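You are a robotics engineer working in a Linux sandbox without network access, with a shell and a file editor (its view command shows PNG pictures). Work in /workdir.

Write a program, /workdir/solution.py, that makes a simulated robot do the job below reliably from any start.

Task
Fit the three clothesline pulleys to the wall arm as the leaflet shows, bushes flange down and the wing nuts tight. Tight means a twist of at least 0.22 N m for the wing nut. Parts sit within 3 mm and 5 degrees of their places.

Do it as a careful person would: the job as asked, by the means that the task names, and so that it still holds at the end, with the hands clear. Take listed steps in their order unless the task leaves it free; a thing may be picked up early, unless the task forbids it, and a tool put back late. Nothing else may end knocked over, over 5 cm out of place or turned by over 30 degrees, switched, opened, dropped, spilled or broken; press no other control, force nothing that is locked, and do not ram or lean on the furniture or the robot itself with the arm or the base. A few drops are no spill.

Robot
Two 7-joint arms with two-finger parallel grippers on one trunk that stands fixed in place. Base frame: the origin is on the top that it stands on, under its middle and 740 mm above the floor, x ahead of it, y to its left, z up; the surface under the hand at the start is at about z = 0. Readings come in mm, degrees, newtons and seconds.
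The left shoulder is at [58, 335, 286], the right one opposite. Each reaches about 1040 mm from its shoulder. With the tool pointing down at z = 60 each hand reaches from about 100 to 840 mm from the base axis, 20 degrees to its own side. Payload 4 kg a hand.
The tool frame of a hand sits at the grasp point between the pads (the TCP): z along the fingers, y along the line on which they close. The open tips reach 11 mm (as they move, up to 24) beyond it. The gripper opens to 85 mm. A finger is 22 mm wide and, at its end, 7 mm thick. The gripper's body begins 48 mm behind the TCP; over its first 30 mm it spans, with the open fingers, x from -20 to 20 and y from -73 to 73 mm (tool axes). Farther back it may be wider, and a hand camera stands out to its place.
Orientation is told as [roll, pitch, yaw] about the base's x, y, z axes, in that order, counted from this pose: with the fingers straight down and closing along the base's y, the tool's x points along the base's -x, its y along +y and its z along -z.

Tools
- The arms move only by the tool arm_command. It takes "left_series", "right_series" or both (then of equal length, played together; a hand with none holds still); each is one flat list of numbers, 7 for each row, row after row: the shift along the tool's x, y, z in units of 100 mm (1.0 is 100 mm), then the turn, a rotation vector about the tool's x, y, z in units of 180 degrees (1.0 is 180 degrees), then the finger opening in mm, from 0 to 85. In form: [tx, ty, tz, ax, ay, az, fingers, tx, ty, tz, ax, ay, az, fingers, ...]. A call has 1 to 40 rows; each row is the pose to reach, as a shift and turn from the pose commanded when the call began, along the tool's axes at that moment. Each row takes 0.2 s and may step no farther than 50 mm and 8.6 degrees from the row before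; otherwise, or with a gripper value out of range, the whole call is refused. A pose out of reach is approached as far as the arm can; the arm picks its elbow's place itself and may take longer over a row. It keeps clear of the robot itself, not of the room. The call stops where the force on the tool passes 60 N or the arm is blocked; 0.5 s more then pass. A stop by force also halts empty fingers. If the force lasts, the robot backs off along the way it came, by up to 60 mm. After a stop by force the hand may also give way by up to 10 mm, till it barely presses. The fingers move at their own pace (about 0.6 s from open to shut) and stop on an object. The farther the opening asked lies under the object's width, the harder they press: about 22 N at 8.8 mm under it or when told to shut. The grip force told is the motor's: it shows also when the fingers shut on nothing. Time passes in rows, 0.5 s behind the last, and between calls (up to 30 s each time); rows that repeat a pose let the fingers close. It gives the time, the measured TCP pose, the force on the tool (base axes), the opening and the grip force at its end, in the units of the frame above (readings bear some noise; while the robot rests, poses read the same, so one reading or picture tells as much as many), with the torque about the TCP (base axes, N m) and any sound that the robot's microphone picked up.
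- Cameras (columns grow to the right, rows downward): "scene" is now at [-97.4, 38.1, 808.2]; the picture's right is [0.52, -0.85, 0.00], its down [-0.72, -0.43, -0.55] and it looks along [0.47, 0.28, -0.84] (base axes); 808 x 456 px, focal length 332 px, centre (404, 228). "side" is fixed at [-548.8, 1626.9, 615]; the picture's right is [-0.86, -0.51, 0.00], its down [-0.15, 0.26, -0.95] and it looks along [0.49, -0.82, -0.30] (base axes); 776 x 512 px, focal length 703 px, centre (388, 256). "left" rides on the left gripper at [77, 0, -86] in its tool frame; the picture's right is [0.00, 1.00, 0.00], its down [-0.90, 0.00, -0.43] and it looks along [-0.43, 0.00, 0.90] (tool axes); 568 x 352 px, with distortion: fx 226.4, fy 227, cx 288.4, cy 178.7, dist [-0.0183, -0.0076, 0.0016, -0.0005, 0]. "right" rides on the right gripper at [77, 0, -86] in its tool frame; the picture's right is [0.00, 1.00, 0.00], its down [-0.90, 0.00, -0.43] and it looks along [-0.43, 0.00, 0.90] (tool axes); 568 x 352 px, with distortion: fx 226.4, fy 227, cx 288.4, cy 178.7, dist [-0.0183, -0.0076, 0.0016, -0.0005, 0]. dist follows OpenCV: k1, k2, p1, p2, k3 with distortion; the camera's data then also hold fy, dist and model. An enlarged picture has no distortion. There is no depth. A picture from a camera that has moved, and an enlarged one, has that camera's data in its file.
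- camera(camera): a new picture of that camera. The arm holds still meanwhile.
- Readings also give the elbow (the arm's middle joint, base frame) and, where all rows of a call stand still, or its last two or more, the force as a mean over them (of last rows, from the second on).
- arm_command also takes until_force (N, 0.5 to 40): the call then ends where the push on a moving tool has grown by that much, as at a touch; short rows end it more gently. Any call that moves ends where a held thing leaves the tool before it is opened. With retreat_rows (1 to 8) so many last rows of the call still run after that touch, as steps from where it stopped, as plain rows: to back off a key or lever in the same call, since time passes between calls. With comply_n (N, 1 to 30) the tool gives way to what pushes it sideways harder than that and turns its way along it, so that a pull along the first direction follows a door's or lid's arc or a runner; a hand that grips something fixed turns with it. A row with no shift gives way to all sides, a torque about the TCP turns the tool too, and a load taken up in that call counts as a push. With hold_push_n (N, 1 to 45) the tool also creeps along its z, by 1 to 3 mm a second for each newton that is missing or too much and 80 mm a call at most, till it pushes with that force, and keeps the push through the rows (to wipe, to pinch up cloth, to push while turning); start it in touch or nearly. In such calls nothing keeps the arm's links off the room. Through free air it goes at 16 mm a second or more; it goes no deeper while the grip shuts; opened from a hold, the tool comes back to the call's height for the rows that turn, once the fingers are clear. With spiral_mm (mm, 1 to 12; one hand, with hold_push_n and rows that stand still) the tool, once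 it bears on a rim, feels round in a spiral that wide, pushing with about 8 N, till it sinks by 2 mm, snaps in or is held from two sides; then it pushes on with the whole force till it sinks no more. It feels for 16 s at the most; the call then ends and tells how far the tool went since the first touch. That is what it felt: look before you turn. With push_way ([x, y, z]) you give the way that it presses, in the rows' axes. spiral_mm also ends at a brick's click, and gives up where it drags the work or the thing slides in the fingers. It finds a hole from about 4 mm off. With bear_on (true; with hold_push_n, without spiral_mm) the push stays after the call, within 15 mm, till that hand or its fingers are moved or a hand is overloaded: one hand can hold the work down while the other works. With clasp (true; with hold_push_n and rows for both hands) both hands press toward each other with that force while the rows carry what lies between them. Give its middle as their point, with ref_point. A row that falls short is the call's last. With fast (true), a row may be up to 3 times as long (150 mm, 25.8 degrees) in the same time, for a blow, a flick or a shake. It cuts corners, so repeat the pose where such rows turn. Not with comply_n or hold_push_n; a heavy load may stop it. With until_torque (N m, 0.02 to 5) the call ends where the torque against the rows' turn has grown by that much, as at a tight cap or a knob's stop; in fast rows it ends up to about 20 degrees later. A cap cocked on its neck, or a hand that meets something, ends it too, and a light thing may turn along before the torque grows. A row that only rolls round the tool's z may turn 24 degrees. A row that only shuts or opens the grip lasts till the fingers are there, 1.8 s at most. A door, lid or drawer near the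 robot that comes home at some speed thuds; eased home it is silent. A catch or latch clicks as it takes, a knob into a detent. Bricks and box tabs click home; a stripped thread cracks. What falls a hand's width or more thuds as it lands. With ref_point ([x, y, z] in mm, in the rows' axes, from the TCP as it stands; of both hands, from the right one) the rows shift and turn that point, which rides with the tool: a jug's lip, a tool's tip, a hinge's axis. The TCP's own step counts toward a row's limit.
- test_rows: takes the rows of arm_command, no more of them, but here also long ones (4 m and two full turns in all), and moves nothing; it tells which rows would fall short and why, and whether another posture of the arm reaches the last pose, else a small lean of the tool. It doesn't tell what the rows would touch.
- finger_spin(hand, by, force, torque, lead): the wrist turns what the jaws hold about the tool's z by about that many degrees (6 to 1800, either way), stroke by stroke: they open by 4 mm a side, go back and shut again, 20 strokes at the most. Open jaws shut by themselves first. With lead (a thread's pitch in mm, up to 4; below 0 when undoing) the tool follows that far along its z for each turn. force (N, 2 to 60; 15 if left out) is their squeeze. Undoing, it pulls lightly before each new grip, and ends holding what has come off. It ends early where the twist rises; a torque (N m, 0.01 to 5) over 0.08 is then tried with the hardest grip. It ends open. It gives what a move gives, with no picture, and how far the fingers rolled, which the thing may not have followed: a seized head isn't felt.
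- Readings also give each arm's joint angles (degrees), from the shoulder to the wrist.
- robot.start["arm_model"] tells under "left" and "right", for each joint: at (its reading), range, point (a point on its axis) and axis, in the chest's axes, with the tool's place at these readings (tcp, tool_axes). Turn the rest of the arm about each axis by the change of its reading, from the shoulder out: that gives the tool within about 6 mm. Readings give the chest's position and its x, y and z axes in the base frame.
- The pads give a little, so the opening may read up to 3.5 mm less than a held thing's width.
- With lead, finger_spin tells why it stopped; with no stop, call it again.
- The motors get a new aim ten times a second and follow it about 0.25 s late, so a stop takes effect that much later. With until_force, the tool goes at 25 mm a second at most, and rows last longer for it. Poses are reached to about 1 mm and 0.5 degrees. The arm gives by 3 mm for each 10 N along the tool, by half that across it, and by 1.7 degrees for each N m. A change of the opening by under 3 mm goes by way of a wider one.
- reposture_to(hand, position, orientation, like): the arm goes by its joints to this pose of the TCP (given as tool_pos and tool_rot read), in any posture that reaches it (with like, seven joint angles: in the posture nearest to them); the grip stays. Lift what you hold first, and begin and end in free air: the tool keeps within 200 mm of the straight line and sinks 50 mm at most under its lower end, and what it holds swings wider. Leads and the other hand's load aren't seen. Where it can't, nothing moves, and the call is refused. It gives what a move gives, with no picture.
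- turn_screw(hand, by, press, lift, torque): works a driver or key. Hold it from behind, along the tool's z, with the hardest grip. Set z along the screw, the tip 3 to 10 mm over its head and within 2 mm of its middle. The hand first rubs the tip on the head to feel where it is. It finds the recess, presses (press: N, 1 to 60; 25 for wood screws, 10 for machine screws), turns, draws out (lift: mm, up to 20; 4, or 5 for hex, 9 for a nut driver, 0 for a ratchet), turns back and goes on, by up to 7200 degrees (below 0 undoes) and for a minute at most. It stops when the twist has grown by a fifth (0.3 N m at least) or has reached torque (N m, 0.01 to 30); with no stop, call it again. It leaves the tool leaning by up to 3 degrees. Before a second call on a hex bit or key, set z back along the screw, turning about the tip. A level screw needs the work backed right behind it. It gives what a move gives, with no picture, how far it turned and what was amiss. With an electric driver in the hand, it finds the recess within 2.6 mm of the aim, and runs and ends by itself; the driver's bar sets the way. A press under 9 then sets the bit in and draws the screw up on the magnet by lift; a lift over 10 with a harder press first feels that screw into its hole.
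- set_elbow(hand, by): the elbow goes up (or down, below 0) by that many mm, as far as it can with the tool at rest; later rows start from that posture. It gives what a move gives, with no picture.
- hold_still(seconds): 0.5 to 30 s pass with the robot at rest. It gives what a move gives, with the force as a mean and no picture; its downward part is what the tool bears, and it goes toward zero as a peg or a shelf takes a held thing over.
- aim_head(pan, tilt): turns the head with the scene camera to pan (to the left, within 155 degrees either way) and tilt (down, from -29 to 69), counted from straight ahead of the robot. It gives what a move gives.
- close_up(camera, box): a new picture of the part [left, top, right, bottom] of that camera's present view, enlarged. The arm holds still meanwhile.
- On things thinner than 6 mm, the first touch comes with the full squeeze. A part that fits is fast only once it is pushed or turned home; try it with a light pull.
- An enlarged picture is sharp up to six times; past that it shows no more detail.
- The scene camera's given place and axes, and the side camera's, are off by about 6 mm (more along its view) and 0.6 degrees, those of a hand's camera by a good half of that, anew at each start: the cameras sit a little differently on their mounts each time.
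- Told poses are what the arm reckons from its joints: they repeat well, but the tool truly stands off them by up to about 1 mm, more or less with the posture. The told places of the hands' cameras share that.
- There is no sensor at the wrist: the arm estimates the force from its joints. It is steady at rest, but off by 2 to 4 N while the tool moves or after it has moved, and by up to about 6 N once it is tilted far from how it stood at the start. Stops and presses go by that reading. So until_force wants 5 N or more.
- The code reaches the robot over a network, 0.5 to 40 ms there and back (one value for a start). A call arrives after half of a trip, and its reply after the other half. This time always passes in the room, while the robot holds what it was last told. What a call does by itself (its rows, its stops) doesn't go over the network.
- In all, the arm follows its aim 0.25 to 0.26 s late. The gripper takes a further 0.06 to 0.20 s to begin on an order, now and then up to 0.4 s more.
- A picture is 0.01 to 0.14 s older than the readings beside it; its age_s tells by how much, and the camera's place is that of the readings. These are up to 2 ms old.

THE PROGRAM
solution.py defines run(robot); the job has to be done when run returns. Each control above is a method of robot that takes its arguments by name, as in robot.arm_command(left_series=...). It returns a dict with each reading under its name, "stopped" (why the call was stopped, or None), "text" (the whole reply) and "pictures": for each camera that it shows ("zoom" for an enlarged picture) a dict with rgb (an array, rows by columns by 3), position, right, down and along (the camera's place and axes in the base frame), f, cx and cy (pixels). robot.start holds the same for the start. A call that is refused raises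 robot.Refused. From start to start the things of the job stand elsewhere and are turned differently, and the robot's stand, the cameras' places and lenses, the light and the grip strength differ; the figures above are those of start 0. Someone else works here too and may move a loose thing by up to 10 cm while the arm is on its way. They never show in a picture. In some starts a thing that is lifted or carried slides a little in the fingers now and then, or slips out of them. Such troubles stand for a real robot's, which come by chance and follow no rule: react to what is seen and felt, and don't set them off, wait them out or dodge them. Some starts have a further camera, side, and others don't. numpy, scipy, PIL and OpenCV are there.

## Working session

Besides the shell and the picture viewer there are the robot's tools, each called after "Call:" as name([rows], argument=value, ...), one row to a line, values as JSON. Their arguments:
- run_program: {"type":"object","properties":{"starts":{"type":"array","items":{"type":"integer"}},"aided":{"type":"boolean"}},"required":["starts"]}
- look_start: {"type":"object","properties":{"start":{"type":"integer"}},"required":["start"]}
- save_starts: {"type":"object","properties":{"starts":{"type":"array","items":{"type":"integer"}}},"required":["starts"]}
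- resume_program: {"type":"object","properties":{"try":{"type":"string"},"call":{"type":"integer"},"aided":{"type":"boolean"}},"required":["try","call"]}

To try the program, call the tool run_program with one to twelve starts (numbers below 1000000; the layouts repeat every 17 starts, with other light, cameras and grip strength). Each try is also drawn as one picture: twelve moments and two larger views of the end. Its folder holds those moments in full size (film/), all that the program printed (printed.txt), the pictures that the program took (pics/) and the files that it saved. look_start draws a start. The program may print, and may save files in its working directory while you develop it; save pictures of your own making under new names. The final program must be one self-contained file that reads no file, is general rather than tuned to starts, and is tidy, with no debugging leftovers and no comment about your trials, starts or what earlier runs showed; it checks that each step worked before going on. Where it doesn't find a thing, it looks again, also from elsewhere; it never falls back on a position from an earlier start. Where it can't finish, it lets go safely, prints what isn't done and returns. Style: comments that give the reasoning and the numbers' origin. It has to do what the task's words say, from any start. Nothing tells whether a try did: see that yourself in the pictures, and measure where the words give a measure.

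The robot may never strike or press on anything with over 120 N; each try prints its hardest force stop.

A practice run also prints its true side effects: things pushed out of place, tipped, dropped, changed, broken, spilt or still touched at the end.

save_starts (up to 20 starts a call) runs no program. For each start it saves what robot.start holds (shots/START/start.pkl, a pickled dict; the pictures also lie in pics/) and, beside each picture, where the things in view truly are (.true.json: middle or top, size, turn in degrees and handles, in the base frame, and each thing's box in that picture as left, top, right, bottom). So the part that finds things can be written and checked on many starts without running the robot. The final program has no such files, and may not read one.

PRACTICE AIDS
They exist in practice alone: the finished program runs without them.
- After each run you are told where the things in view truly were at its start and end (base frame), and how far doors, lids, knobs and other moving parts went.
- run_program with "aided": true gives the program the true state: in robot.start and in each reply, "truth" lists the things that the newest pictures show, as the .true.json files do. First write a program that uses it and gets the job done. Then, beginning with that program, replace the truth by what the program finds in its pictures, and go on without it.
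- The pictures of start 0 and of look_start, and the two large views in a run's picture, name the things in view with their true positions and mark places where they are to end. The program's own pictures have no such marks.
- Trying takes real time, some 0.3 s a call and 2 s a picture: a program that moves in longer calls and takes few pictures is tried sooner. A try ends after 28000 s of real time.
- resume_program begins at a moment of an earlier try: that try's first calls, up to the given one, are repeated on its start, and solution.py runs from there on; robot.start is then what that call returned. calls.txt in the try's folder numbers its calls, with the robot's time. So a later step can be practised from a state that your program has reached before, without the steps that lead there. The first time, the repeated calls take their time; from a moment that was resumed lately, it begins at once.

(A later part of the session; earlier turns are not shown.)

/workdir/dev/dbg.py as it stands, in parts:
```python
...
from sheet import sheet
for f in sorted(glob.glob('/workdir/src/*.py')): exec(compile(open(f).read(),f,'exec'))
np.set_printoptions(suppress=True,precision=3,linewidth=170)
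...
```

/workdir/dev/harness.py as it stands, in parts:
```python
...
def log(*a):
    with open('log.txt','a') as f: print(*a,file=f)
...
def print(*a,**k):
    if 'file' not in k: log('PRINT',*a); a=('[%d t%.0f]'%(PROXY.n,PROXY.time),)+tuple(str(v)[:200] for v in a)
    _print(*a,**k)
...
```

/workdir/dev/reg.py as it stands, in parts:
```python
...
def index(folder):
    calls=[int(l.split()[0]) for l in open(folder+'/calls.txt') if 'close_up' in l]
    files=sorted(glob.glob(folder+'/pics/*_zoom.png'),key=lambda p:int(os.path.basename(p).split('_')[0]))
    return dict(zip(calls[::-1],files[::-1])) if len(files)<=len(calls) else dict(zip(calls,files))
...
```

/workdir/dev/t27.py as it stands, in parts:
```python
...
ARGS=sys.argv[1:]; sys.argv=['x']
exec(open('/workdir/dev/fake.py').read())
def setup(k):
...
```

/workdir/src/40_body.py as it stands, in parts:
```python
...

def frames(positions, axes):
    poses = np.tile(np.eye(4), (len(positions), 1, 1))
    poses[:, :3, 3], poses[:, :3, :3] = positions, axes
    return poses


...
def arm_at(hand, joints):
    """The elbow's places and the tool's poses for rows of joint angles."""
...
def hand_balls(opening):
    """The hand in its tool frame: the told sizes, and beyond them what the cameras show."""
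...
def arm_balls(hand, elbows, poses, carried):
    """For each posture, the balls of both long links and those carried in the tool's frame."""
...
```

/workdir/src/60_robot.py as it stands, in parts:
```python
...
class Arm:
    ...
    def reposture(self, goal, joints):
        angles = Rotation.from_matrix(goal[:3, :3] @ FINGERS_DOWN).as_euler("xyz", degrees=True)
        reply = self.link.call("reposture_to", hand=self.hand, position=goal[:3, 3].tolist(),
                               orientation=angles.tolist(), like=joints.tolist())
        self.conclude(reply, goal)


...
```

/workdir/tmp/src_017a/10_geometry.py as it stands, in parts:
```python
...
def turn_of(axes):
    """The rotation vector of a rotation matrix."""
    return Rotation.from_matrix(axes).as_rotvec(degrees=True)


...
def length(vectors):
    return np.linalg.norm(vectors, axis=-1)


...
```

```bash
cd /workdir; cat dev/harness.py dev/drops.py dev/dr.py dev/lg.sh dev/mk.sh dev/sub.py dev/load.py; ls runs | tail -30
```

```text
# ======== development harness ========
import json, time, traceback, pickle, sys
np.set_printoptions(suppress=True, precision=2, linewidth=200)
_LOG = []
_T0 = time.time()
def six(T): return np.r_[T[:3,3],Rotation.from_matrix(T[:3,:3]).as_euler('xyz',degrees=True)].round(2)
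def log(*a):
    with open('log.txt','a') as f: print(*a,file=f)
class Proxy:
    def __init__(s,robot): s._r=robot; s.start=robot.start; s.Refused=robot.Refused; s.n=0; s.truth=robot.start.get('truth'); s.time=0
    def __getattr__(s,name):
        def call(**k):
            t=time.time()
            try: r=getattr(s._r,name)(**k)
            except s.Refused as e:
                log('   REFUSED',name,{a:b for a,b in k.items() if 'series' not in a},e); raise
            s.n+=1; s.time=r.get('time_s',s.time)
            h=k.get('hand') or ('left' if 'left_series' in k else 'right' if 'right_series' in k else None)
            if r.get('truth') is not None: s.truth=r['truth']
            rec={a:b for a,b in r.items() if a not in('pictures','text')}
            with open('calls.jsonl','a') as f: print(json.dumps(dict(n=s.n,name=name,args=k,r=rec),default=lambda o:np.asarray(o).tolist()),file=f)
            if h:
                extra={a:b for a,b in r.items() if a not in('text','truth','pictures','stopped','time_s') and not a.startswith(('left_','right_','chest','head'))}
                log('   %d t%.0f'%(s.n,s.time),name[:6],h[0],len(k.get(h+'_series',[]))//7,{a:b for a,b in k.items() if a.startswith(('until','hold','spiral'))} or '',r[h+'_tool_pos'],r[h+'_tool_rot'],'F',r[h+'_ft_force'],'T',r[h+'_torque'][2],'op',r[h+'_opening'],'q',np.round(r[h+'_joint angles']).astype(int),r['stopped'] or '',extra or '')
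            elif name!='hold_still': log('   %d t%.0f'%(s.n,s.time),name,k)
            return r
        return call
NAMES={'bush':'flanged bush','sheave':'pulley sheave','guard':'line guard','wing nut':'wing nut'}
SHAPE_NAME={id(BUSH):'flanged bush',id(SHEAVE):'pulley sheave',id(GUARD):'line guard',id(NUT):'wing nut',id(STUD):'stud',id(WALL_ARM):'wall arm'}
def true_near(name,p):
    c=[t for t in (PROXY.truth or []) if t['name']==name]
    if not c: return ''
    t=min(c,key=lambda t:length(np.array(t['centre'][:2])-p[:2])); return 'true %s z%s yaw %s tilt %s'%(t['centre'][:2],t['foot_top_z'][0],t['yaw'],t['tilt'])
_locate=locate
def locate(view,shape,pose,shifts,leeway,turns=(),screens=(),axes=np.eye(3)):
    t=time.process_time(); s,p=_locate(view,shape,pose,shifts,leeway,turns,screens,axes); name=SHAPE_NAME.get(id(shape),'wall arm')
    c=apply(p,[-22.5,0,0]) if name=='wall arm' else p[:3,3]
    if leeway is not LEANING: log('  locate',name,'%.2f'%s,np.r_[c,six(p)[3:]].round(1),'moved',(p-pose)[:3,3].round(1),true_near('wall arm' if name=='stud' else name,c),'%.1fs'%(time.process_time()-t))
    if leeway is LEANING: return s,p
    with open('locate.pkl','ab') as f:
        pickle.dump(dict(n=PROXY.n,name=name,pose=pose,shifts=shifts,leeway=leeway,turns=turns,axes=axes,result=(s,p),mounting=inverse(view.told)@view.pose,blocked=cv2.imencode('.png',view.blocked)[1],
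            screens=[(SHAPE_NAME.get(id(a)) or 2*abs(a.solids[0].outline[:,0]).min()-.4,b) for a,b in screens]),f)
    return s,p
def short(v):
    if isinstance(v,Arm): return v.hand
    if isinstance(v,Load): return 'load(w%d lean %.0f)'%(v.width,180-tilt(v.pose))
    if isinstance(v,Part): return '%s%s tilt %.0f'%(v.kind.name,six(v.pose)[[0,1,2,5]].round(),tilt(v.pose))
    if isinstance(v,Kind): return v.name
    if isinstance(v,Stance): return 'stance(%s %s q%s cost %.1f)'%(v.arm.hand,six(v.pose).round(),v.joints.round(),v.cost)
    if isinstance(v,np.ndarray): return str(six(v)) if v.shape==(4,4) else 'arr%s'%(v.shape,)
    if isinstance(v,list) and v and isinstance(v[0],Stance): return '%d stances'%len(v)
    if isinstance(v,(tuple,list)): return '('+', '.join(map(short,v[:5]))+')'
    if isinstance(v,float): return '%.2f'%v
    return '' if callable(v) or isinstance(v,Sight) else str(v)
def trace(owner,names):
    for name in names.split():
        f=getattr(owner,name) if owner else globals()[name]
        def g(*a,f=f,name=name,**k):
            if owner: log(name.upper(),*[short(v) for v in a[1:]])
            t=time.process_time(); r=f(*a,**k)
            if r is not None or not owner: log(' ',name,'->',short(r),'%.1fs'%(time.process_time()-t))
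            return r
        if owner: setattr(owner,name,g)
        else: globals()[name]=g
trace(Job,'pick put_down mount tighten rescue check_stud twist'); trace(Mover,'travel make_room'); trace(Planner,'pairing best_shift')
trace(Survey,'find_room measure_leaflet measure_wall_arm scan search calibrate refit_load inspect_stud lose')
trace(None,'find_table find_leaflet find_deck identify find_leaning')
_print=print
def print(*a,**k):
    if 'file' not in k: log('PRINT',*a); a=('[%d t%.0f]'%(PROXY.n,PROXY.time),)+tuple(str(v)[:200] for v in a)
    _print(*a,**k)
def state(job):
    w=job.world; pk=lambda p:p and (KINDS.index(p.kind),p.pose,getattr(p,'width',0))
    return dict(world={k:v for k,v in vars(w).items() if k not in('loose','fitted')},loose=[pk(p) for p in w.loose],fitted=[[pk(p) for p in f] for f in w.fitted],promise=job.survey.promise.copy(),astray=[KINDS.index(k) for k in job.survey.astray],
        arms=[(a.camera.mounting,a.camera.calibrated,a.fingers,pk(a.load),a.camera.on_hand,a.camera.first.f,a.camera.first.centre,a.camera.first.size) for a in job.arms])
_next=Job.next_step
def next_step(job):
    log('STEP at call',PROXY.n,'real %.0f cpu %.0f'%(time.time()-_T0,time.process_time()),[len(f) for f in job.world.fitted],[a.camera.mounting[:3,3].round(1) for a in job.arms],'loose',len(job.world.loose))
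    with open('states.pkl','ab') as f: pickle.dump((PROXY.n,state(job)),f)
    if STOP(job): return None
    return _next(job)
Job.next_step=next_step
STOP=lambda job:False
_run=run
def run(robot):
    global PROXY
    PROXY=Proxy(robot)
    try: _run(PROXY)
    except Exception: log(traceback.format_exc()); print(traceback.format_exc()[-600:][:200]); _print(traceback.format_exc()[-500:])
    print('end real %.0f cpu %.0f'%(time.time()-_T0,time.process_time()))
_contrasts=contrasts
def contrasts(view,table):
    if view.f<300:
        with open('scans.pkl','ab') as f: pickle.dump(dict(n=PROXY.n,mounting=inverse(view.told)@view.pose,blocked=cv2.imencode('.png',view.blocked)[1],table=table,truth=PROXY.truth),f)
    return _contrasts(view,table)
_likeliest=likeliest
def likeliest(view,contrast,kind,area,half):
    r=_likeliest(view,contrast,kind,area,half)
    if r[0]>.2: log('  clue',kind.name,'%.2f'%r[0],r[1][:2].round())
    return r

# ======== drop test: practice of the recovery ========
DROP=dict(p=.85,count={},progress=(0,0),rng=None,skip_tighten=True)
_mount=Job.mount
def mount(job,arm,index):
    if DROP['rng'] is None: DROP['rng']=np.random.default_rng(int(abs(job.world.wall_arm[0,3])*100)+SEED)
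    rng=DROP['rng']; kind=arm.load.kind; key=(kind.name,len(job.world.lacking(kind)))
    if key not in DROP['count'] and kind.name in DROP_KINDS:
        DROP['count'][key]=1
        if rng.random()<DROP['p']:
            here,there=arm.aim[:3,3],job.world.stud(index)[:3,3]; u=rng.choice([rng.uniform(.2,.8),rng.uniform(.75,1.05)]); routes=[]
            way=unit((there-here)*(1,1,0)); carried=arm.carried_balls(); lean=rng.uniform(-35,35); spot=here*(1-u)+there*u+rng.normal(0,12,3)
            for yaw in range(0,360,30):
                a=hover_over(frame(spot-way*35,turn(yaw*Z)@turn(lean*Y)@FINGERS_DOWN),carried); routes.append([a,shifted(a,way*45)])
            st=job.mover.stances(arm,routes,85.,[],arm.load)
            if st:
                s=job.mover.travel(st); log('INJECT',kind.name,'u %.2f lean %.0f'%(u,lean),spot[:2].round())
                speed=rng.uniform(2,7); d=s.hover[:3,:3].T@way*speed/100; w=arm.load.width+9; rows=[]
                for k in range(1,7): rows+=[*(d*k),0,0,0,0 if k<3 else min(w,85)]
                r=arm.link.call('arm_command',**{arm.hand+'_series':[float(v) for v in rows]}); arm.aim=arm.pose()
                arm.link.call('hold_still',seconds=1.0); arm.follow([arm.aim])
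                log('INJECT did not lose it')
    return _mount(job,arm,index)
Job.mount=mount
if DROP['skip_tighten']:
    def tighten(job,index): job.world.tight.add(index)
    Job.tighten=tighten
    Job.shift_wall_arm=lambda job:False
def STOP(job):
    n=sum(map(len,job.world.fitted))
    if n>DROP['progress'][0]: DROP['progress']=(n,PROXY.time)
    return PROXY.time-DROP['progress'][1]>550 or time.time()-_T0>4500
def work(self):
    for _ in range(200):
        try:
            for arm in self.arms: self.free_hand(arm)
            step=self.next_step()
            if step is None: return
            step()
        except Trouble as trouble:
            log('PRINT',trouble); self.mover.shun_last()
Job.work=work
SEED=0; DROP_KINDS=list(NAMES)
import sys,re,glob
for f in sorted(glob.glob(sys.argv[1]),key=lambda f:int(f.split('start')[1])):
    L=open(f+'/log.txt').read().split('\n'); n=t=0; cur=None; out=[]
    for l in L:
        m=re.match(r'   (\d+) t(\d+)',l)
        if m: n,t=int(m[1]),int(m[2])
        if l.startswith('INJECT') and 'did not' not in l:
            cur=dict(n=n,t=t,k=l.split()[1][:4],u=re.search(r'u (\S+)',l)[1],ev=[]); out.append(cur)
        elif cur and 'dt' not in cur:
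            if l.startswith('MOUNT'): cur['dt']=t-cur['t']
            elif l.startswith('PICK'): cur['ev'].append('P'+re.search(r'w(\d+)',l)[1]+'@'+l.split()[-1])
            elif l.startswith('PRINT') and 'has left' not in l: cur['ev'].append('!'+''.join(w[0] for w in l.split()[1:7]))
            elif 'rescue -> False' in l: cur['ev'].append('x')
            elif l.startswith('SCAN'): cur['s']=cur.get('s',0)+1
    print(f[5:])
    for c in out: print('  ',c['n'],c['k'],c['u'],'dt',c.get('dt','--'),'s',c.get('s'),' '.join(c['ev'])[:150])
#!/bin/bash
# lg.sh run from to : log between call numbers
awk -v a=$2 -v b=$3 '/^   [0-9]+ t/{n=$1} n>=a && n<=b' /workdir/runs/$1/log.txt | sed 's/ q \[[^]]*\]//; s/arm_co //; s/{"[a-z]* joints allow[^}]*}//; s/stopped in row/STOP/; s/([a-z]* hand): the//; s/.until_force.: 9.0/f/; s/.until_torque.: 0.25/t/; s/  */ /g; s/, /,/g' | grep -v "close_up\|kinds_by" | cut -c1-${4:-170}
#!/bin/bash
cd /workdir; cat src/*.py dev/harness.py > solution.py; [ -n "$1" ] && echo "$1" >> solution.py; python3 -m py_compile solution.py && python3 -m pyflakes solution.py 2>/dev/null | head
def sub(path, *pairs):
    path='/workdir/src/'+path if '/' not in path else path
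    s=open(path).read()
    for a,b in pairs:
        assert s.count(a)==1,(path,a,s.count(a))
        s=s.replace(a,b)
    open(path,'w').write(s)
def between(path,a,b,new):
    path='/workdir/src/'+path if '/' not in path else path
    s=open(path).read(); assert s.count(a)==1,(a,s.count(a)); i=s.index(a); j=s.index(b,i) if b else len(s)
    open(path,'w').write(s[:i]+new+s[j:])
from scans import *
class Still:
    class Refused(Exception): pass
    def __init__(s,start): s.start=start
def load(folder,n):
    """The job as it stood at the last STEP at or before call n, with the readings of call n."""
    k=int(folder.split('start')[-1]); start=pickle.load(open(f'shots/{k%17}/start.pkl','rb'))
    m,st=[r for r in records(folder+'/states.pkl') if r[0]<=n][-1]
    job=Job(Still(start))
    for line in open(folder+'/calls.jsonl'):
        c=json.loads(line)
        if c['n']<=n: job.arms[0].link.readings.update(c['r'])
    up=lambda p:p and (Load(KINDS[p[0]],p[1],p[2]) if p[2] else Part(KINDS[p[0]],p[1]))
    vars(job.world).update(st['world']); job.world.loose=[up(p) for p in st['loose']]; job.world.fitted=[[up(p) for p in f] for f in st['fitted']]
    job.survey.promise=st['promise']; job.survey.astray={KINDS[k] for k in st['astray']}
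    for a,s in zip(job.arms,st['arms']):
        a.camera.mounting,a.camera.calibrated,a.fingers,a.load=s[0],s[1],s[2],up(s[3]); a.aim=a.pose()
    return job
012_start1
012_start13
012_start2
012_start6
012_start8
014_start0
015_start0
015_start10
015_start13
015_start4
015_start5
015_start9
016_start10
016_start13
016_start15
016_start4
016_start5
016_start9
017_start0
017_start1
017_start11
017_start12
017_start13
017_start14
017_start16
017_start3
017_start5
017_start6
017_start7
017_start8
```

```bash
cd /workdir; cat > dev/t28.py <<'E'
import sys,re,glob,ast
sys.path.insert(0,'/workdir/dev')
exec(''.join(open(f).read() for f in sorted(glob.glob('/workdir/src/*.py'))))
np.set_printoptions(suppress=True,precision=0,linewidth=200)
for f in sorted(glob.glob(sys.argv[1])):
    last={}
    for l in open(f+'/log.txt'):
        m=re.match(r'   (\d+) t(\d+) \w+ ([lr]) .*?(\[[^\]]*\]) (\[[^\]]*\]) F.*op (\S+) q \[([^\]]*)\]',l)
        if m: last[m[3]]=(int(m[1]),np.array(eval(m[4])),np.array(eval(m[5])),np.array(m[7].split(),float),m[6])
        if 'REFUSED' in l:
            d=ast.literal_eval(l[l.index('{'):l.index('}')+1]); n,p,r,q,op=last[d['hand'][0]]; q1=np.array(d['like'])
            s=np.linspace(0,1,30)[:,None]; e,P=arm_at(d['hand'],q+(q1-q)*s); a,b=P[0,:3,3],P[-1,:3,3]
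            t=np.clip((P[:,:3,3]-a)@(b-a)/((b-a)@(b-a)),0,1)[:,None]; dev=length(P[:,:3,3]-a-(b-a)*t).max(); sink=min(a[2],b[2])-P[:,2,3].min()
            print(f[5:],n,d['hand'][0],'op',op,p,r,'->',np.array(d['position']),np.array(d['orientation']),'\n     ',q,'->',q1,'dev %.0f sink %.0f'%(dev,sink),l[l.index('}')+1:].strip()[:300])
E
python3 dev/t28.py 'runs/01[2-7]_*'
```

```text
Traceback (most recent call last):
  File "/workdir/dev/t28.py", line 7, in <module>
    for l in open(f+'/log.txt'):
             ~~~~^^^^^^^^^^^^^^
FileNotFoundError: [Errno 2] No such file or directory: 'runs/012_start0/log.txt'
```

```bash
cd /workdir; python3 dev/t28.py 'runs/01[5-7]_*'
```

```text
017_start11 514 l op 40.8 [273.  48. 125.] [  0. -47.  53.] -> [270.  73. 178.] [  0.  42. -90.] 
      [ 80.  43.  -1. 102.  34.  75.  25.] -> [  90.   46.   42.   90.   -3.   87. -138.] dev 22 sink 0 it found no way there; nothing moved
017_start12 501 r op 40.4 [293. -75. 124.] [ -0. -47. 121.] -> [307.   0. 118.] [-0. 42. -0.] 
      [ 10.  35.   0. 124. -55.  57. -23.] -> [ 17.  56. -37.  81.  -0.  81. 132.] dev 36 sink 0 it found no way there; nothing moved
017_start12 516 r op 40.4 [295.  -9. 124.] [ -0. -47. 120.] -> [302. -12. 178.] [  0.  42. -45.] 
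      [ 18.  36.  -1. 121. -62.  54. -27.] -> [ -8.  40. -48. 108. -16.  53. 111.] dev 29 sink 0 it found no way there; nothing moved
017_start14 85 l op 14.0 [263. 174. 126.] [   0.  -36. -135.] -> [252. 178. 125.] [-37.  44.  29.] 
      [  5.  27.   0. 126. -33.  56. -24.] -> [  11.   46.   44.  140.  -60.   81. -133.] dev 28 sink 0 it found no way there; nothing moved
017_start14 838 r op 40.3 [310. -41. 126.] [  0. -29. 180.] -> [313.  -3. 295.] [ -0.  60. -45.] 
      [ 35.  39.  -2.  94. -17.  72. -28.] -> [-13.  39. -48.  97. -31.  74. 117.] dev 18 sink 0 it found no way there; nothing moved
017_start16 377 r op 63.3 [364. 149. 118.] [ -0. -36.  26.] -> [386. 164. 126.] [  0.  38. 135.] 
      [ 71.  36.   0. 110.  74.  25.  69.] -> [  73.   61.    0.   52.   33.   88. -125.] dev 56 sink 0 it found no way there; nothing moved
017_start3 364 r op 63.4 [214.  46. 118.] [ -0. -48. 154.] -> [243.  -3. 178.] [  0.  42. -45.] 
      [ 36.  43.  -2. 105. -46.  66. -31.] -> [ -8.  37. -53. 117. -19.  45. 109.] dev 12 sink 0 it found no way there; nothing moved
017_start5 781 l op 77.3 [163. 716. 220.] [   0.   -0. -105.] -> [-169.  658.  220.] [  0.  -0. -55.] 
      [-73.  18.   3. 102.  -1.  61.   2.] -> [-125.   18.   -0.  102.    0.   60.    0.] dev 37 sink 0 it found no way there; nothing moved
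017_start7 214 r op 45.9 [312. 362. 134.] [  -0.    5. -101.] -> [321. 351. 131.] [ -0. -32. 120.] 
      [70. 70.  0. 18. -1. 87. 10.] -> [  57.   56.    0.   57.  -35.   55. -100.] dev 10 sink 7 it found no way there; nothing moved
017_start7 338 l op 63.3 [330. 211. 118.] [  0. -25. -95.] -> [363. 163. 187.] [ 0. 50. 45.] 
      [ -1.  20.   1. 134. -43.  38. -45.] -> [-27.  45. -44. 100. -13.  74. 127.] dev 32 sink 0 it found no way there; nothing moved
017_start7 355 l op 63.3 [352. 153. 118.] [  0. -36.  40.] -> [356. 156. 186.] [  -0.   38. -135.] 
      [ 61.  29.  -2. 127.  53.  48.  32.] -> [ 104.   33.   59.  120.   15.   45. -105.] dev 23 sink 0 it found no way there; nothing moved
017_start7 370 l op 63.3 [352. 154. 118.] [  0. -36.  40.] -> [360. 155. 186.] [  0.  38. -90.] 
      [ 61.  29.  -2. 127.  53.  48.  32.] -> [  79.   42.   46.   97.    2.   76. -126.] dev 43 sink 0 it found no way there; nothing moved
017_start8 541 l op 28.1 [277.  78. 133.] [   0.  -30. -149.] -> [191.  70. 138.] [ 0. 44.  0.] 
      [ 26.  29.   0. 115. -30.  57. -36.] -> [  8.  45. -44. 108.  -3.  67. 131.] dev 11 sink 7 it found no way there; nothing moved
```

```bash
cd /workdir; cat > dev/t29.py <<'E'
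import sys,re,glob,ast,json
sys.path.insert(0,'/workdir/dev')
exec(''.join(open(f).read() for f in sorted(glob.glob('/workdir/src/*.py'))))
np.set_printoptions(suppress=True,precision=0,linewidth=200)
rows=[]
for f in sorted(glob.glob(sys.argv[1])):
    last={}
    for l in open(f+'/log.txt'):
        m=re.match(r'   (\d+) t(\d+) (\w+) ([lr]) .*?(\[[^\]]*\]) (\[[^\]]*\]) F.*op (\S+) q \[([^\]]*)\]',l)
        ok=None
        if m:
            new=(int(m[1]),int(m[2]),np.array(eval(m[5])),np.array(eval(m[6])),np.array(m[8].split(),float),float(m[7]))
            if m[3]=='repost' and m[4] in last: ok=True; h=m[4]; old=last[h]; q1=new[4]; dt=new[1]-tl
            last[m[4]]=new
        m2=re.match(r'   (\d+) t(\d+)',l)
        if m2: tl=int(m2[2])
        if 'REFUSED reposture' in l:
            d=ast.literal_eval(l[l.index('{'):l.index('}')+1]); h=d['hand'][0]; old=last[h]; q1=np.array(d['like']); ok=False; dt=0
        if ok is None: continue
        hand='left' if h=='l' else 'right'; q=old[4]
        s=np.linspace(0,1,30)[:,None]; e,P=arm_at(hand,q+(q1-q)*s)
        lean=np.degrees(np.arccos(-P[:,2,2])); B=arm_balls(hand,e,P,hand_balls(old[5])); low=(B[...,2]-B[...,3]).min()
        cam=P[:,:3,:3]@np.array([77,0,-86])+P[:,:3,3]
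        turn_=length(turn_of(P[0,:3,:3].T@P[-1,:3,:3]))
        rows.append((ok,f[5:],old[0],h,old[5],q1[6]-q[6],lean[0],lean.max(),lean[-1],low,cam[:,2].min(),turn_,dt,np.abs(q1-q).max()))
print(len(rows))
for r in rows:
    if not r[0] or (r[7]>30 and abs(r[5])>90): print('%5s %s %d %s op %.0f dq7 %.0f lean %.0f %.0f %.0f low %.0f cam %.0f turn %.0f dt %d dq %.0f'%r)
E
python3 dev/t29.py 'runs/01[5-7]_*'
```

```text
3089
 True 016_start15 841 l op 32 dq7 127 lean 0 42 42 low 98 cam 238 turn 64 dt 7 dq 127
 True 016_start4 324 l op 77 dq7 146 lean 26 30 25 low 88 cam 154 turn 180 dt 8 dq 146
 True 017_start0 566 r op 56 dq7 -144 lean 1 31 31 low 84 cam 193 turn 179 dt 9 dq 144
 True 017_start0 574 r op 40 dq7 152 lean 31 60 60 low 95 cam 157 turn 148 dt 10 dq 152
 True 017_start0 622 r op 55 dq7 -110 lean 41 41 1 low 107 cam 142 turn 113 dt 16 dq 110
 True 017_start1 403 r op 77 dq7 107 lean 0 43 43 low 105 cam 205 turn 96 dt 6 dq 107
 True 017_start1 421 r op 77 dq7 104 lean 49 49 1 low 91 cam 110 turn 56 dt 6 dq 104
 True 017_start1 430 r op 63 dq7 -97 lean 0 44 44 low 99 cam 127 turn 50 dt 6 dq 97
 True 017_start11 106 l op 29 dq7 -123 lean 6 31 31 low 87 cam 194 turn 179 dt 7 dq 123
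 True 017_start11 114 l op 14 dq7 148 lean 30 46 46 low 93 cam 157 turn 168 dt 8 dq 148
 True 017_start11 358 r op 77 dq7 110 lean 0 33 31 low 98 cam 149 turn 168 dt 9 dq 110
 True 017_start11 382 r op 77 dq7 -131 lean 44 44 1 low 101 cam 202 turn 120 dt 7 dq 131
 True 017_start11 504 l op 56 dq7 -95 lean 0 47 47 low 96 cam 119 turn 63 dt 12 dq 95
False 017_start11 514 l op 41 dq7 -163 lean 47 49 42 low 105 cam 128 turn 154 dt 0 dq 163
 True 017_start11 530 l op 40 dq7 93 lean 36 54 54 low 83 cam 222 turn 101 dt 7 dq 93
 True 017_start11 608 r op 40 dq7 101 lean 28 61 61 low 98 cam 166 turn 119 dt 8 dq 101
 True 017_start12 69 l op 14 dq7 -164 lean 30 68 68 low 110 cam 150 turn 112 dt 10 dq 164
 True 017_start12 436 l op 77 dq7 -136 lean 0 35 35 low 97 cam 139 turn 148 dt 10 dq 136
 True 017_start12 446 l op 63 dq7 141 lean 36 39 38 low 89 cam 140 turn 163 dt 8 dq 141
 True 017_start12 455 l op 77 dq7 -126 lean 38 38 0 low 90 cam 222 turn 179 dt 7 dq 126
False 017_start12 501 r op 40 dq7 155 lean 47 50 42 low 91 cam 129 turn 139 dt 0 dq 155
False 017_start12 516 r op 40 dq7 138 lean 47 48 42 low 103 cam 128 turn 170 dt 0 dq 138
 True 017_start13 74 l op 14 dq7 129 lean 25 50 50 low 85 cam 164 turn 117 dt 9 dq 129
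 True 017_start13 301 r op 48 dq7 209 lean 1 34 34 low 105 cam 242 turn 145 dt 12 dq 209
 True 017_start13 364 r op 78 dq7 -177 lean 35 38 1 low 98 cam 229 turn 104 dt 13 dq 177
 True 017_start13 378 r op 65 dq7 -133 lean 47 47 24 low 81 cam 206 turn 113 dt 10 dq 133
 True 017_start13 403 l op 63 dq7 121 lean 30 30 0 low 96 cam 151 turn 116 dt 7 dq 121
 True 017_start14 55 l op 29 dq7 -105 lean 32 32 0 low 92 cam 230 turn 104 dt 9 dq 105
False 017_start14 85 l op 14 dq7 -109 lean 36 55 55 low 99 cam 145 turn 171 dt 0 dq 109
 True 017_start14 100 l op 14 dq7 156 lean 36 44 41 low 96 cam 148 turn 133 dt 9 dq 156
 True 017_start14 110 l op 29 dq7 -95 lean 40 40 5 low 91 cam 190 turn 116 dt 6 dq 95
 True 017_start14 392 r op 46 dq7 225 lean 23 32 32 low 104 cam 169 turn 119 dt 13 dq 225
 True 017_start14 481 l op 78 dq7 197 lean 0 48 48 low 95 cam 228 turn 172 dt 10 dq 197
 True 017_start14 488 l op 66 dq7 -93 lean 48 48 1 low 101 cam 235 turn 102 dt 7 dq 93
 True 017_start14 505 l op 63 dq7 175 lean 37 38 38 low 99 cam 142 turn 180 dt 10 dq 175
 True 017_start14 621 r op 63 dq7 110 lean 35 54 54 low 97 cam 148 turn 117 dt 8 dq 110
 True 017_start14 631 r op 77 dq7 -232 lean 55 55 23 low 122 cam 208 turn 180 dt 12 dq 232
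 True 017_start14 717 r op 55 dq7 174 lean 0 32 32 low 96 cam 230 turn 119 dt 12 dq 174
 True 017_start14 729 r op 55 dq7 -171 lean 33 33 32 low 96 cam 149 turn 180 dt 10 dq 171
 True 017_start14 743 r op 56 dq7 123 lean 1 33 33 low 97 cam 147 turn 179 dt 13 dq 123
False 017_start14 838 r op 40 dq7 145 lean 30 60 60 low 106 cam 166 turn 148 dt 0 dq 145
 True 017_start14 854 r op 40 dq7 -98 lean 30 60 60 low 99 cam 228 turn 119 dt 8 dq 98
 True 017_start14 862 r op 56 dq7 184 lean 58 58 1 low 93 cam 211 turn 163 dt 11 dq 184
 True 017_start16 159 l op 14 dq7 -112 lean 36 69 69 low 96 cam 137 turn 162 dt 7 dq 112
False 017_start16 377 r op 63 dq7 -194 lean 35 43 38 low 94 cam 139 turn 124 dt 0 dq 194
 True 017_start16 385 r op 77 dq7 -135 lean 36 39 37 low 98 cam 139 turn 180 dt 7 dq 135
 True 017_start16 393 r op 63 dq7 178 lean 37 39 38 low 88 cam 148 turn 160 dt 11 dq 178
 True 017_start16 450 r op 63 dq7 183 lean 0 56 56 low 96 cam 227 turn 174 dt 10 dq 183
 True 017_start16 464 r op 63 dq7 -177 lean 30 60 60 low 92 cam 153 turn 157 dt 11 dq 177
 True 017_start16 569 r op 40 dq7 181 lean 34 55 55 low 83 cam 150 turn 152 dt 10 dq 181
 True 017_start3 306 l op 48 dq7 106 lean 35 42 40 low 93 cam 181 turn 170 dt 6 dq 106
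False 017_start3 364 r op 63 dq7 140 lean 48 48 42 low 96 cam 121 turn 166 dt 0 dq 140
 True 017_start3 379 r op 63 dq7 156 lean 47 49 42 low 95 cam 119 turn 161 dt 11 dq 156
 True 017_start3 515 r op 63 dq7 151 lean 31 45 45 low 92 cam 152 turn 161 dt 8 dq 151
 True 017_start3 597 r op 40 dq7 146 lean 31 59 59 low 99 cam 158 turn 149 dt 9 dq 146
 True 017_start5 409 l op 78 dq7 -138 lean 49 49 42 low 91 cam 113 turn 171 dt 12 dq 138
 True 017_start5 519 l op 63 dq7 115 lean 42 48 48 low 99 cam 133 turn 119 dt 8 dq 115
False 017_start5 781 l op 77 dq7 -2 lean 1 1 0 low 206 cam 304 turn 51 dt 0 dq 52
 True 017_start6 143 l op 14 dq7 157 lean 30 43 43 low 93 cam 155 turn 173 dt 8 dq 157
 True 017_start7 87 l op 22 dq7 98 lean 12 48 48 low 95 cam 176 turn 68 dt 7 dq 98
False 017_start7 214 r op 46 dq7 -110 lean 5 32 32 low 95 cam 162 turn 142 dt 0 dq 110
False 017_start7 338 l op 63 dq7 172 lean 25 50 50 low 95 cam 162 turn 149 dt 0 dq 172
False 017_start7 355 l op 63 dq7 -137 lean 37 40 38 low 95 cam 142 turn 176 dt 0 dq 137
False 017_start7 370 l op 63 dq7 -158 lean 37 43 38 low 99 cam 142 turn 141 dt 0 dq 158
 True 017_start7 451 r op 77 dq7 252 lean 0 35 35 low 99 cam 191 turn 137 dt 14 dq 252
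 True 017_start7 600 r op 56 dq7 94 lean 1 34 34 low 94 cam 199 turn 70 dt 6 dq 94
 True 017_start7 717 l op 55 dq7 -125 lean 33 33 0 low 93 cam 229 turn 95 dt 11 dq 125
 True 017_start8 166 r op 29 dq7 133 lean 0 35 35 low 95 cam 234 turn 111 dt 37 dq 133
 True 017_start8 190 r op 14 dq7 -123 lean 18 58 58 low 94 cam 176 turn 89 dt 8 dq 123
 True 017_start8 254 l op 29 dq7 144 lean 56 56 0 low 88 cam 182 turn 122 dt 9 dq 144
 True 017_start8 343 l op 62 dq7 -208 lean 0 34 34 low 92 cam 178 turn 132 dt 41 dq 208
 True 017_start8 347 l op 62 dq7 152 lean 34 34 22 low 91 cam 163 turn 180 dt 9 dq 152
 True 017_start8 351 l op 62 dq7 -153 lean 22 34 34 low 91 cam 163 turn 179 dt 10 dq 153
 True 017_start8 355 l op 62 dq7 153 lean 34 34 22 low 91 cam 163 turn 179 dt 10 dq 153
 True 017_start8 359 l op 62 dq7 -149 lean 22 38 38 low 93 cam 157 turn 179 dt 10 dq 149
 True 017_start8 363 l op 62 dq7 126 lean 38 38 27 low 90 cam 143 turn 180 dt 8 dq 126
 True 017_start8 367 l op 62 dq7 -126 lean 27 37 37 low 89 cam 143 turn 180 dt 9 dq 126
 True 017_start8 371 l op 62 dq7 126 lean 37 37 27 low 87 cam 142 turn 180 dt 8 dq 126
 True 017_start8 458 l op 62 dq7 -225 lean 31 31 23 low 87 cam 193 turn 172 dt 43 dq 225
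False 017_start8 541 l op 28 dq7 167 lean 30 44 44 low 93 cam 161 turn 155 dt 0 dq 167
 True 017_start8 549 l op 42 dq7 146 lean 29 35 35 low 94 cam 159 turn 179 dt 9 dq 146
 True 017_start8 556 l op 42 dq7 -111 lean 36 36 0 low 121 cam 245 turn 139 dt 6 dq 111/workdir/dev/t29.py:22: RuntimeWarning: invalid value encountered in arccos
  lean=np.degrees(np.arccos(-P[:,2,2])); B=arm_balls(hand,e,P,hand_balls(old[5])); low=(B[...,2]-B[...,3]).min()
```

```bash
cd /workdir; dev/lg.sh 017_start6 440 486 200 | grep -v "clue\|locate\|identify" | head -90
```

```text
SCAN left
 443 t969 l 19 {f} [420.0,-100.9,23.5] [-0.1,0.2,-70.4] F [-0.2,0.8,1.6] T 0.02 op 77.1 
 444 t970 l 1 [419.6,-101.1,23.5] [-0.1,0.2,-70.4] F [-0.5,0.7,1.3] T 0.03 op 63.4 
 445 t972 l 8 [419.5,-101.0,120.2] [-0.1,0.1,-70.4] F [1.2,1.6,1.8] T 0.02 op 63.4 
TRAVEL 8 stances
 446 t975 repost l 0 [383.9,211.9,120.0] [0.1,11.0,-89.8] F [1.3,-0.6,1.7] T 0.03 op 63.4 
 travel -> stance(left [377. 256. 120. 180. -11. 90.] q[ 29. 24. -0. 117. 14. 45. -129.] cost 0.0) 0.0s
INJECT guard u 1.02 lean 11 [379. 246.]
 447 t977 l 6 [381.0,231.4,119.7] [0.0,11.1,-89.9] F [0.8,-0.9,1.1] T 0.14 op 72.0 
 449 t980 l 1 [380.9,231.2,119.6] [0.0,11.1,-89.9] F [0.5,-0.6,1.0] T 0.11 op 0.0 
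PRINT the guard has left the left hand
LOSE guard[381. 236. 96. -90.] tilt 11
 450 t981 l 1 [381.0,231.2,119.6] [0.0,11.1,-89.9] F [0.9,-0.7,0.6] T 0.12 op 77.4 
STEP at call 450 real 2002 cpu 301 [2,3,2] [array([-1.1,0.5,-6.6]),array([ 0.5,-2.9,-1.6])] loose 4
SEARCH guard
TRAVEL 482 stances 
 451 t988 repost l 0 [313.6,448.4,380.4] [0.2,-0.2,-35.0] F [2.2,0.0,0.7] T 0.0 op 77.4 
 travel -> stance(left [314. 448. 380. 180. 0. 145.] q[ -25. -5. -0. 98. 0. 87. -120.] cost 0.0) 0.0s
SCAN left
 find_leaning -> (0.40,[363.13 141.29 36.27 122.44 5.6 169.3 ]) 66.6s
TRAVEL 482 stances 
 455 t1023 repost l 0 [335.4,0.2,380.3] [0.2,0.2,-169.9] F [2.5,-0.2,-0.5] T 0.07 op 77.4 
 travel -> stance(left [336. 1. 380. 180. 0. 10.] q[ 50. 16. 0. 74. -0. 90. -60.] cost 0.0) 0.0s
SCAN left
 find_leaning -> (0.58,[373.95 219.39 26.14 -86. 82.41 173.19]) 72.7s
RESCUE guard[ 377. 217. 30. -103.] tilt 89
PICK (left,load(w63 lean 60),17.82,arr(3,3)) guard[ 377. 217. 30. -103.] tilt 89
TRAVEL 3 stances
 459 t1060 repost l 0 [370.2,191.3,112.1] [-0.1,-29.7,77.1] F [1.8,0.5,1.7] T 0.2 op 77.4 
 travel -> stance(left [ 370. 191. 39. -180. 30. -103.] q[ 46. 32. 0. 114. 30. 55. 35.] cost 3.8) 0.0s
SCAN left
 463 t1067 l 16 {f} [369.2,190.6,38.7] [-0.1,-29.7,76.6] F [2.1,-0.8,3.1] T 0.21 op 77.4 
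 464 t1068 l 1 [369.1,190.4,38.9] [-0.1,-29.9,76.6] F [1.8,-0.5,5.3] T 0.23 op 63.4 
 465 t1070 l 7 [369.0,190.6,118.8] [0.0,-29.9,76.6] F [0.9,1.7,1.5] T -0.16 op 63.4 
PUT_DOWN left arr(3,3) 
TRAVEL 1 stances
 466 t1073 repost l 0 [339.2,308.6,380.3] [0.1,-0.2,141.2] F [1.0,1.6,0.0] T 0.01 op 63.4 
 467 t1076 repost l 0 [304.5,361.2,184.5] [19.8,8.4,115.5] F [-0.7,-0.9,0.6] T -0.01 op 63.4 
 468 t1079 repost l 0 [240.0,315.5,125.2] [0.3,44.1,90.2] F [0.2,-0.3,0.5] T -0.01 op 0.0 stopped held thing left the tool; the commanded pose is now the measured one {'stopped (left hand)': 'the held
PRINT the guard has left the left hand
LOSE guard[240. 315. 97. 90.] tilt 16
 469 t1081 l 1 [240.0,315.6,125.1] [0.3,44.1,90.2] F [0.1,-0.7,0.8] T 0.03 op 77.1 
STEP at call 469 real 2727 cpu 459 [2,3,2] [array([-1.1,0.5,-6.6]),array([ 0.5,-2.9,-1.6])] loose 4
SEARCH guard
TRAVEL 482 stances 
 470 t1088 repost l 0 [314.1,448.2,379.8] [0.2,0.0,145.2] F [0.9,-0.4,-0.4] T -0.13 op 77.1 
 travel -> stance(left [314. 448. 380. 180. 0. -35.] q[-25. -5. -0. 98. 0. 87. 60.] cost 0.0) 0.0s
SCAN left
RESCUE guard[145. 249. 36. -91.] tilt 180
PICK (left,load(w63 lean 144),31.39,arr(3,3)) guard[145. 249. 36. -91.] tilt 180
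TRAVEL 3 stances
 474 t1098 repost l 0 [145.3,241.6,112.6] [-0.1,-36.2,89.2] F [1.3,0.3,2.4] T 0.15 op 77.1 
 travel -> stance(left [145. 242. 23. 180. 36. -91.] q[ 35. 37. -53. 136. 32. 65. -26.] cost 10.3) 0.0s
SCAN left
 478 t1107 l 19 {f} [148.4,243.5,22.4] [-0.1,-36.2,89.7] F [2.5,1.1,1.7] T 0.2 op 77.1 
 479 t1108 l 1 [148.1,243.4,22.9] [0.0,-35.9,89.6] F [3.3,1.3,1.8] T 0.18 op 63.4 
 480 t1111 l 8 [148.1,243.9,119.2] [0.0,-35.9,89.6] F [1.4,2.5,1.0] T -0.06 op 63.4 
PUT_DOWN left arr(3,3) 
TRAVEL 1 stances
 481 t1116 repost l 0 [195.8,269.8,134.6] [42.7,1.4,91.2] F [-3.1,-1.8,1.6] T -0.23 op 63.4 
 482 t1118 repost l 0 [226.2,288.7,145.3] [34.8,16.7,95.9] F [0.0,-0.5,2.1] T -0.05 op 0.0 stopped held thing left the tool; the commanded pose is now the measured one {'heard': 'thud','stopped (left 
PRINT the guard has left the left hand
LOSE guard[228. 303. 147. -56.] tilt 118
 483 t1119 l 1 [226.2,289.0,145.4] [34.7,16.7,95.8] F [-0.9,0.4,1.0] T 0.04 op 76.8 
STEP at call 483 real 2806 cpu 470 [2,3,2] [array([-1.1,0.5,-6.6]),array([ 0.5,-2.9,-1.6])] loose 4
SEARCH guard
TRAVEL 482 stances 
 484 t1126 repost l 0 [313.1,448.9,380.2] [-0.1,0.3,145.0] F [-0.4,-1.5,2.1] T 0.05 op 76.8 
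 travel -> stance(left [314. 448. 380. 180. 0. -35.] q[-25. -5. -0. 98. 0. 87. 60.] cost 0.0) 0.0s
SCAN left
TRAVEL 482 stances 
```

```bash
cd /workdir; grep -n "REFUSED" runs/017_start14/log.txt | head -1 | cut -c1-600; head -c 600 runs/017_start14/calls.txt; sed -n 84,90p runs/017_start14/calls.txt | cut -c1-200; ls runs/017_start14 | head -20
```

```text
191:   REFUSED reposture_to {'hand': 'left', 'position': [252.4927503395069, 178.10317589625734, 124.5861767151716], 'orientation': [-36.714204795860894, 43.58812297798485, 29.09858339067043], 'like': [10.798418118329096, 46.355654704491045, 43.57919424341056, 140.255203748605, -60.43233153306786, 81.14444918837106, -132.7091750280505]} it found no way there; nothing moved
1 1.4 s arm_command
2 2.5 s arm_command
3 4.1 s aim_head
4 4.1 s close_up
5 6.3 s aim_head
6 6.3 s close_up
7 7.9 s aim_head
8 7.9 s close_up
9 16.9 s reposture_to
10 17.9 s hold_still
11 17.9 s close_up
12 24.2 s reposture_to
13 25.7 s reposture_to
14 26.7 s hold_still
15 26.7 s close_up
16 32.0 s reposture_to
17 33.0 s hold_still
18 33.0 s close_up
19 33.1 s close_up
20 33.2 s close_up
21 33.4 s close_up
22 33.5 s close_up
23 33.7 s close_up
24 33.8 s close_up
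25 34.0 s close_up
26 34.9 s close_up
27 35.9 s close_up
28 36.8 s close_up
29 37.5 s close_up
30 38.3 s close_up
31 45.9 s reposture84 152.8 s arm_command
85 155.1 s arm_command
86 155.8 s reposture_to
87 156.9 s hold_still
88 156.9 s close_up
89 157.0 s close_up
90 162.5 s arm_command
calls.jsonl
calls.txt
film
film.png
locate.pkl
log.txt
pics
printed.txt
scans.pkl
solution.py
states.pkl
```

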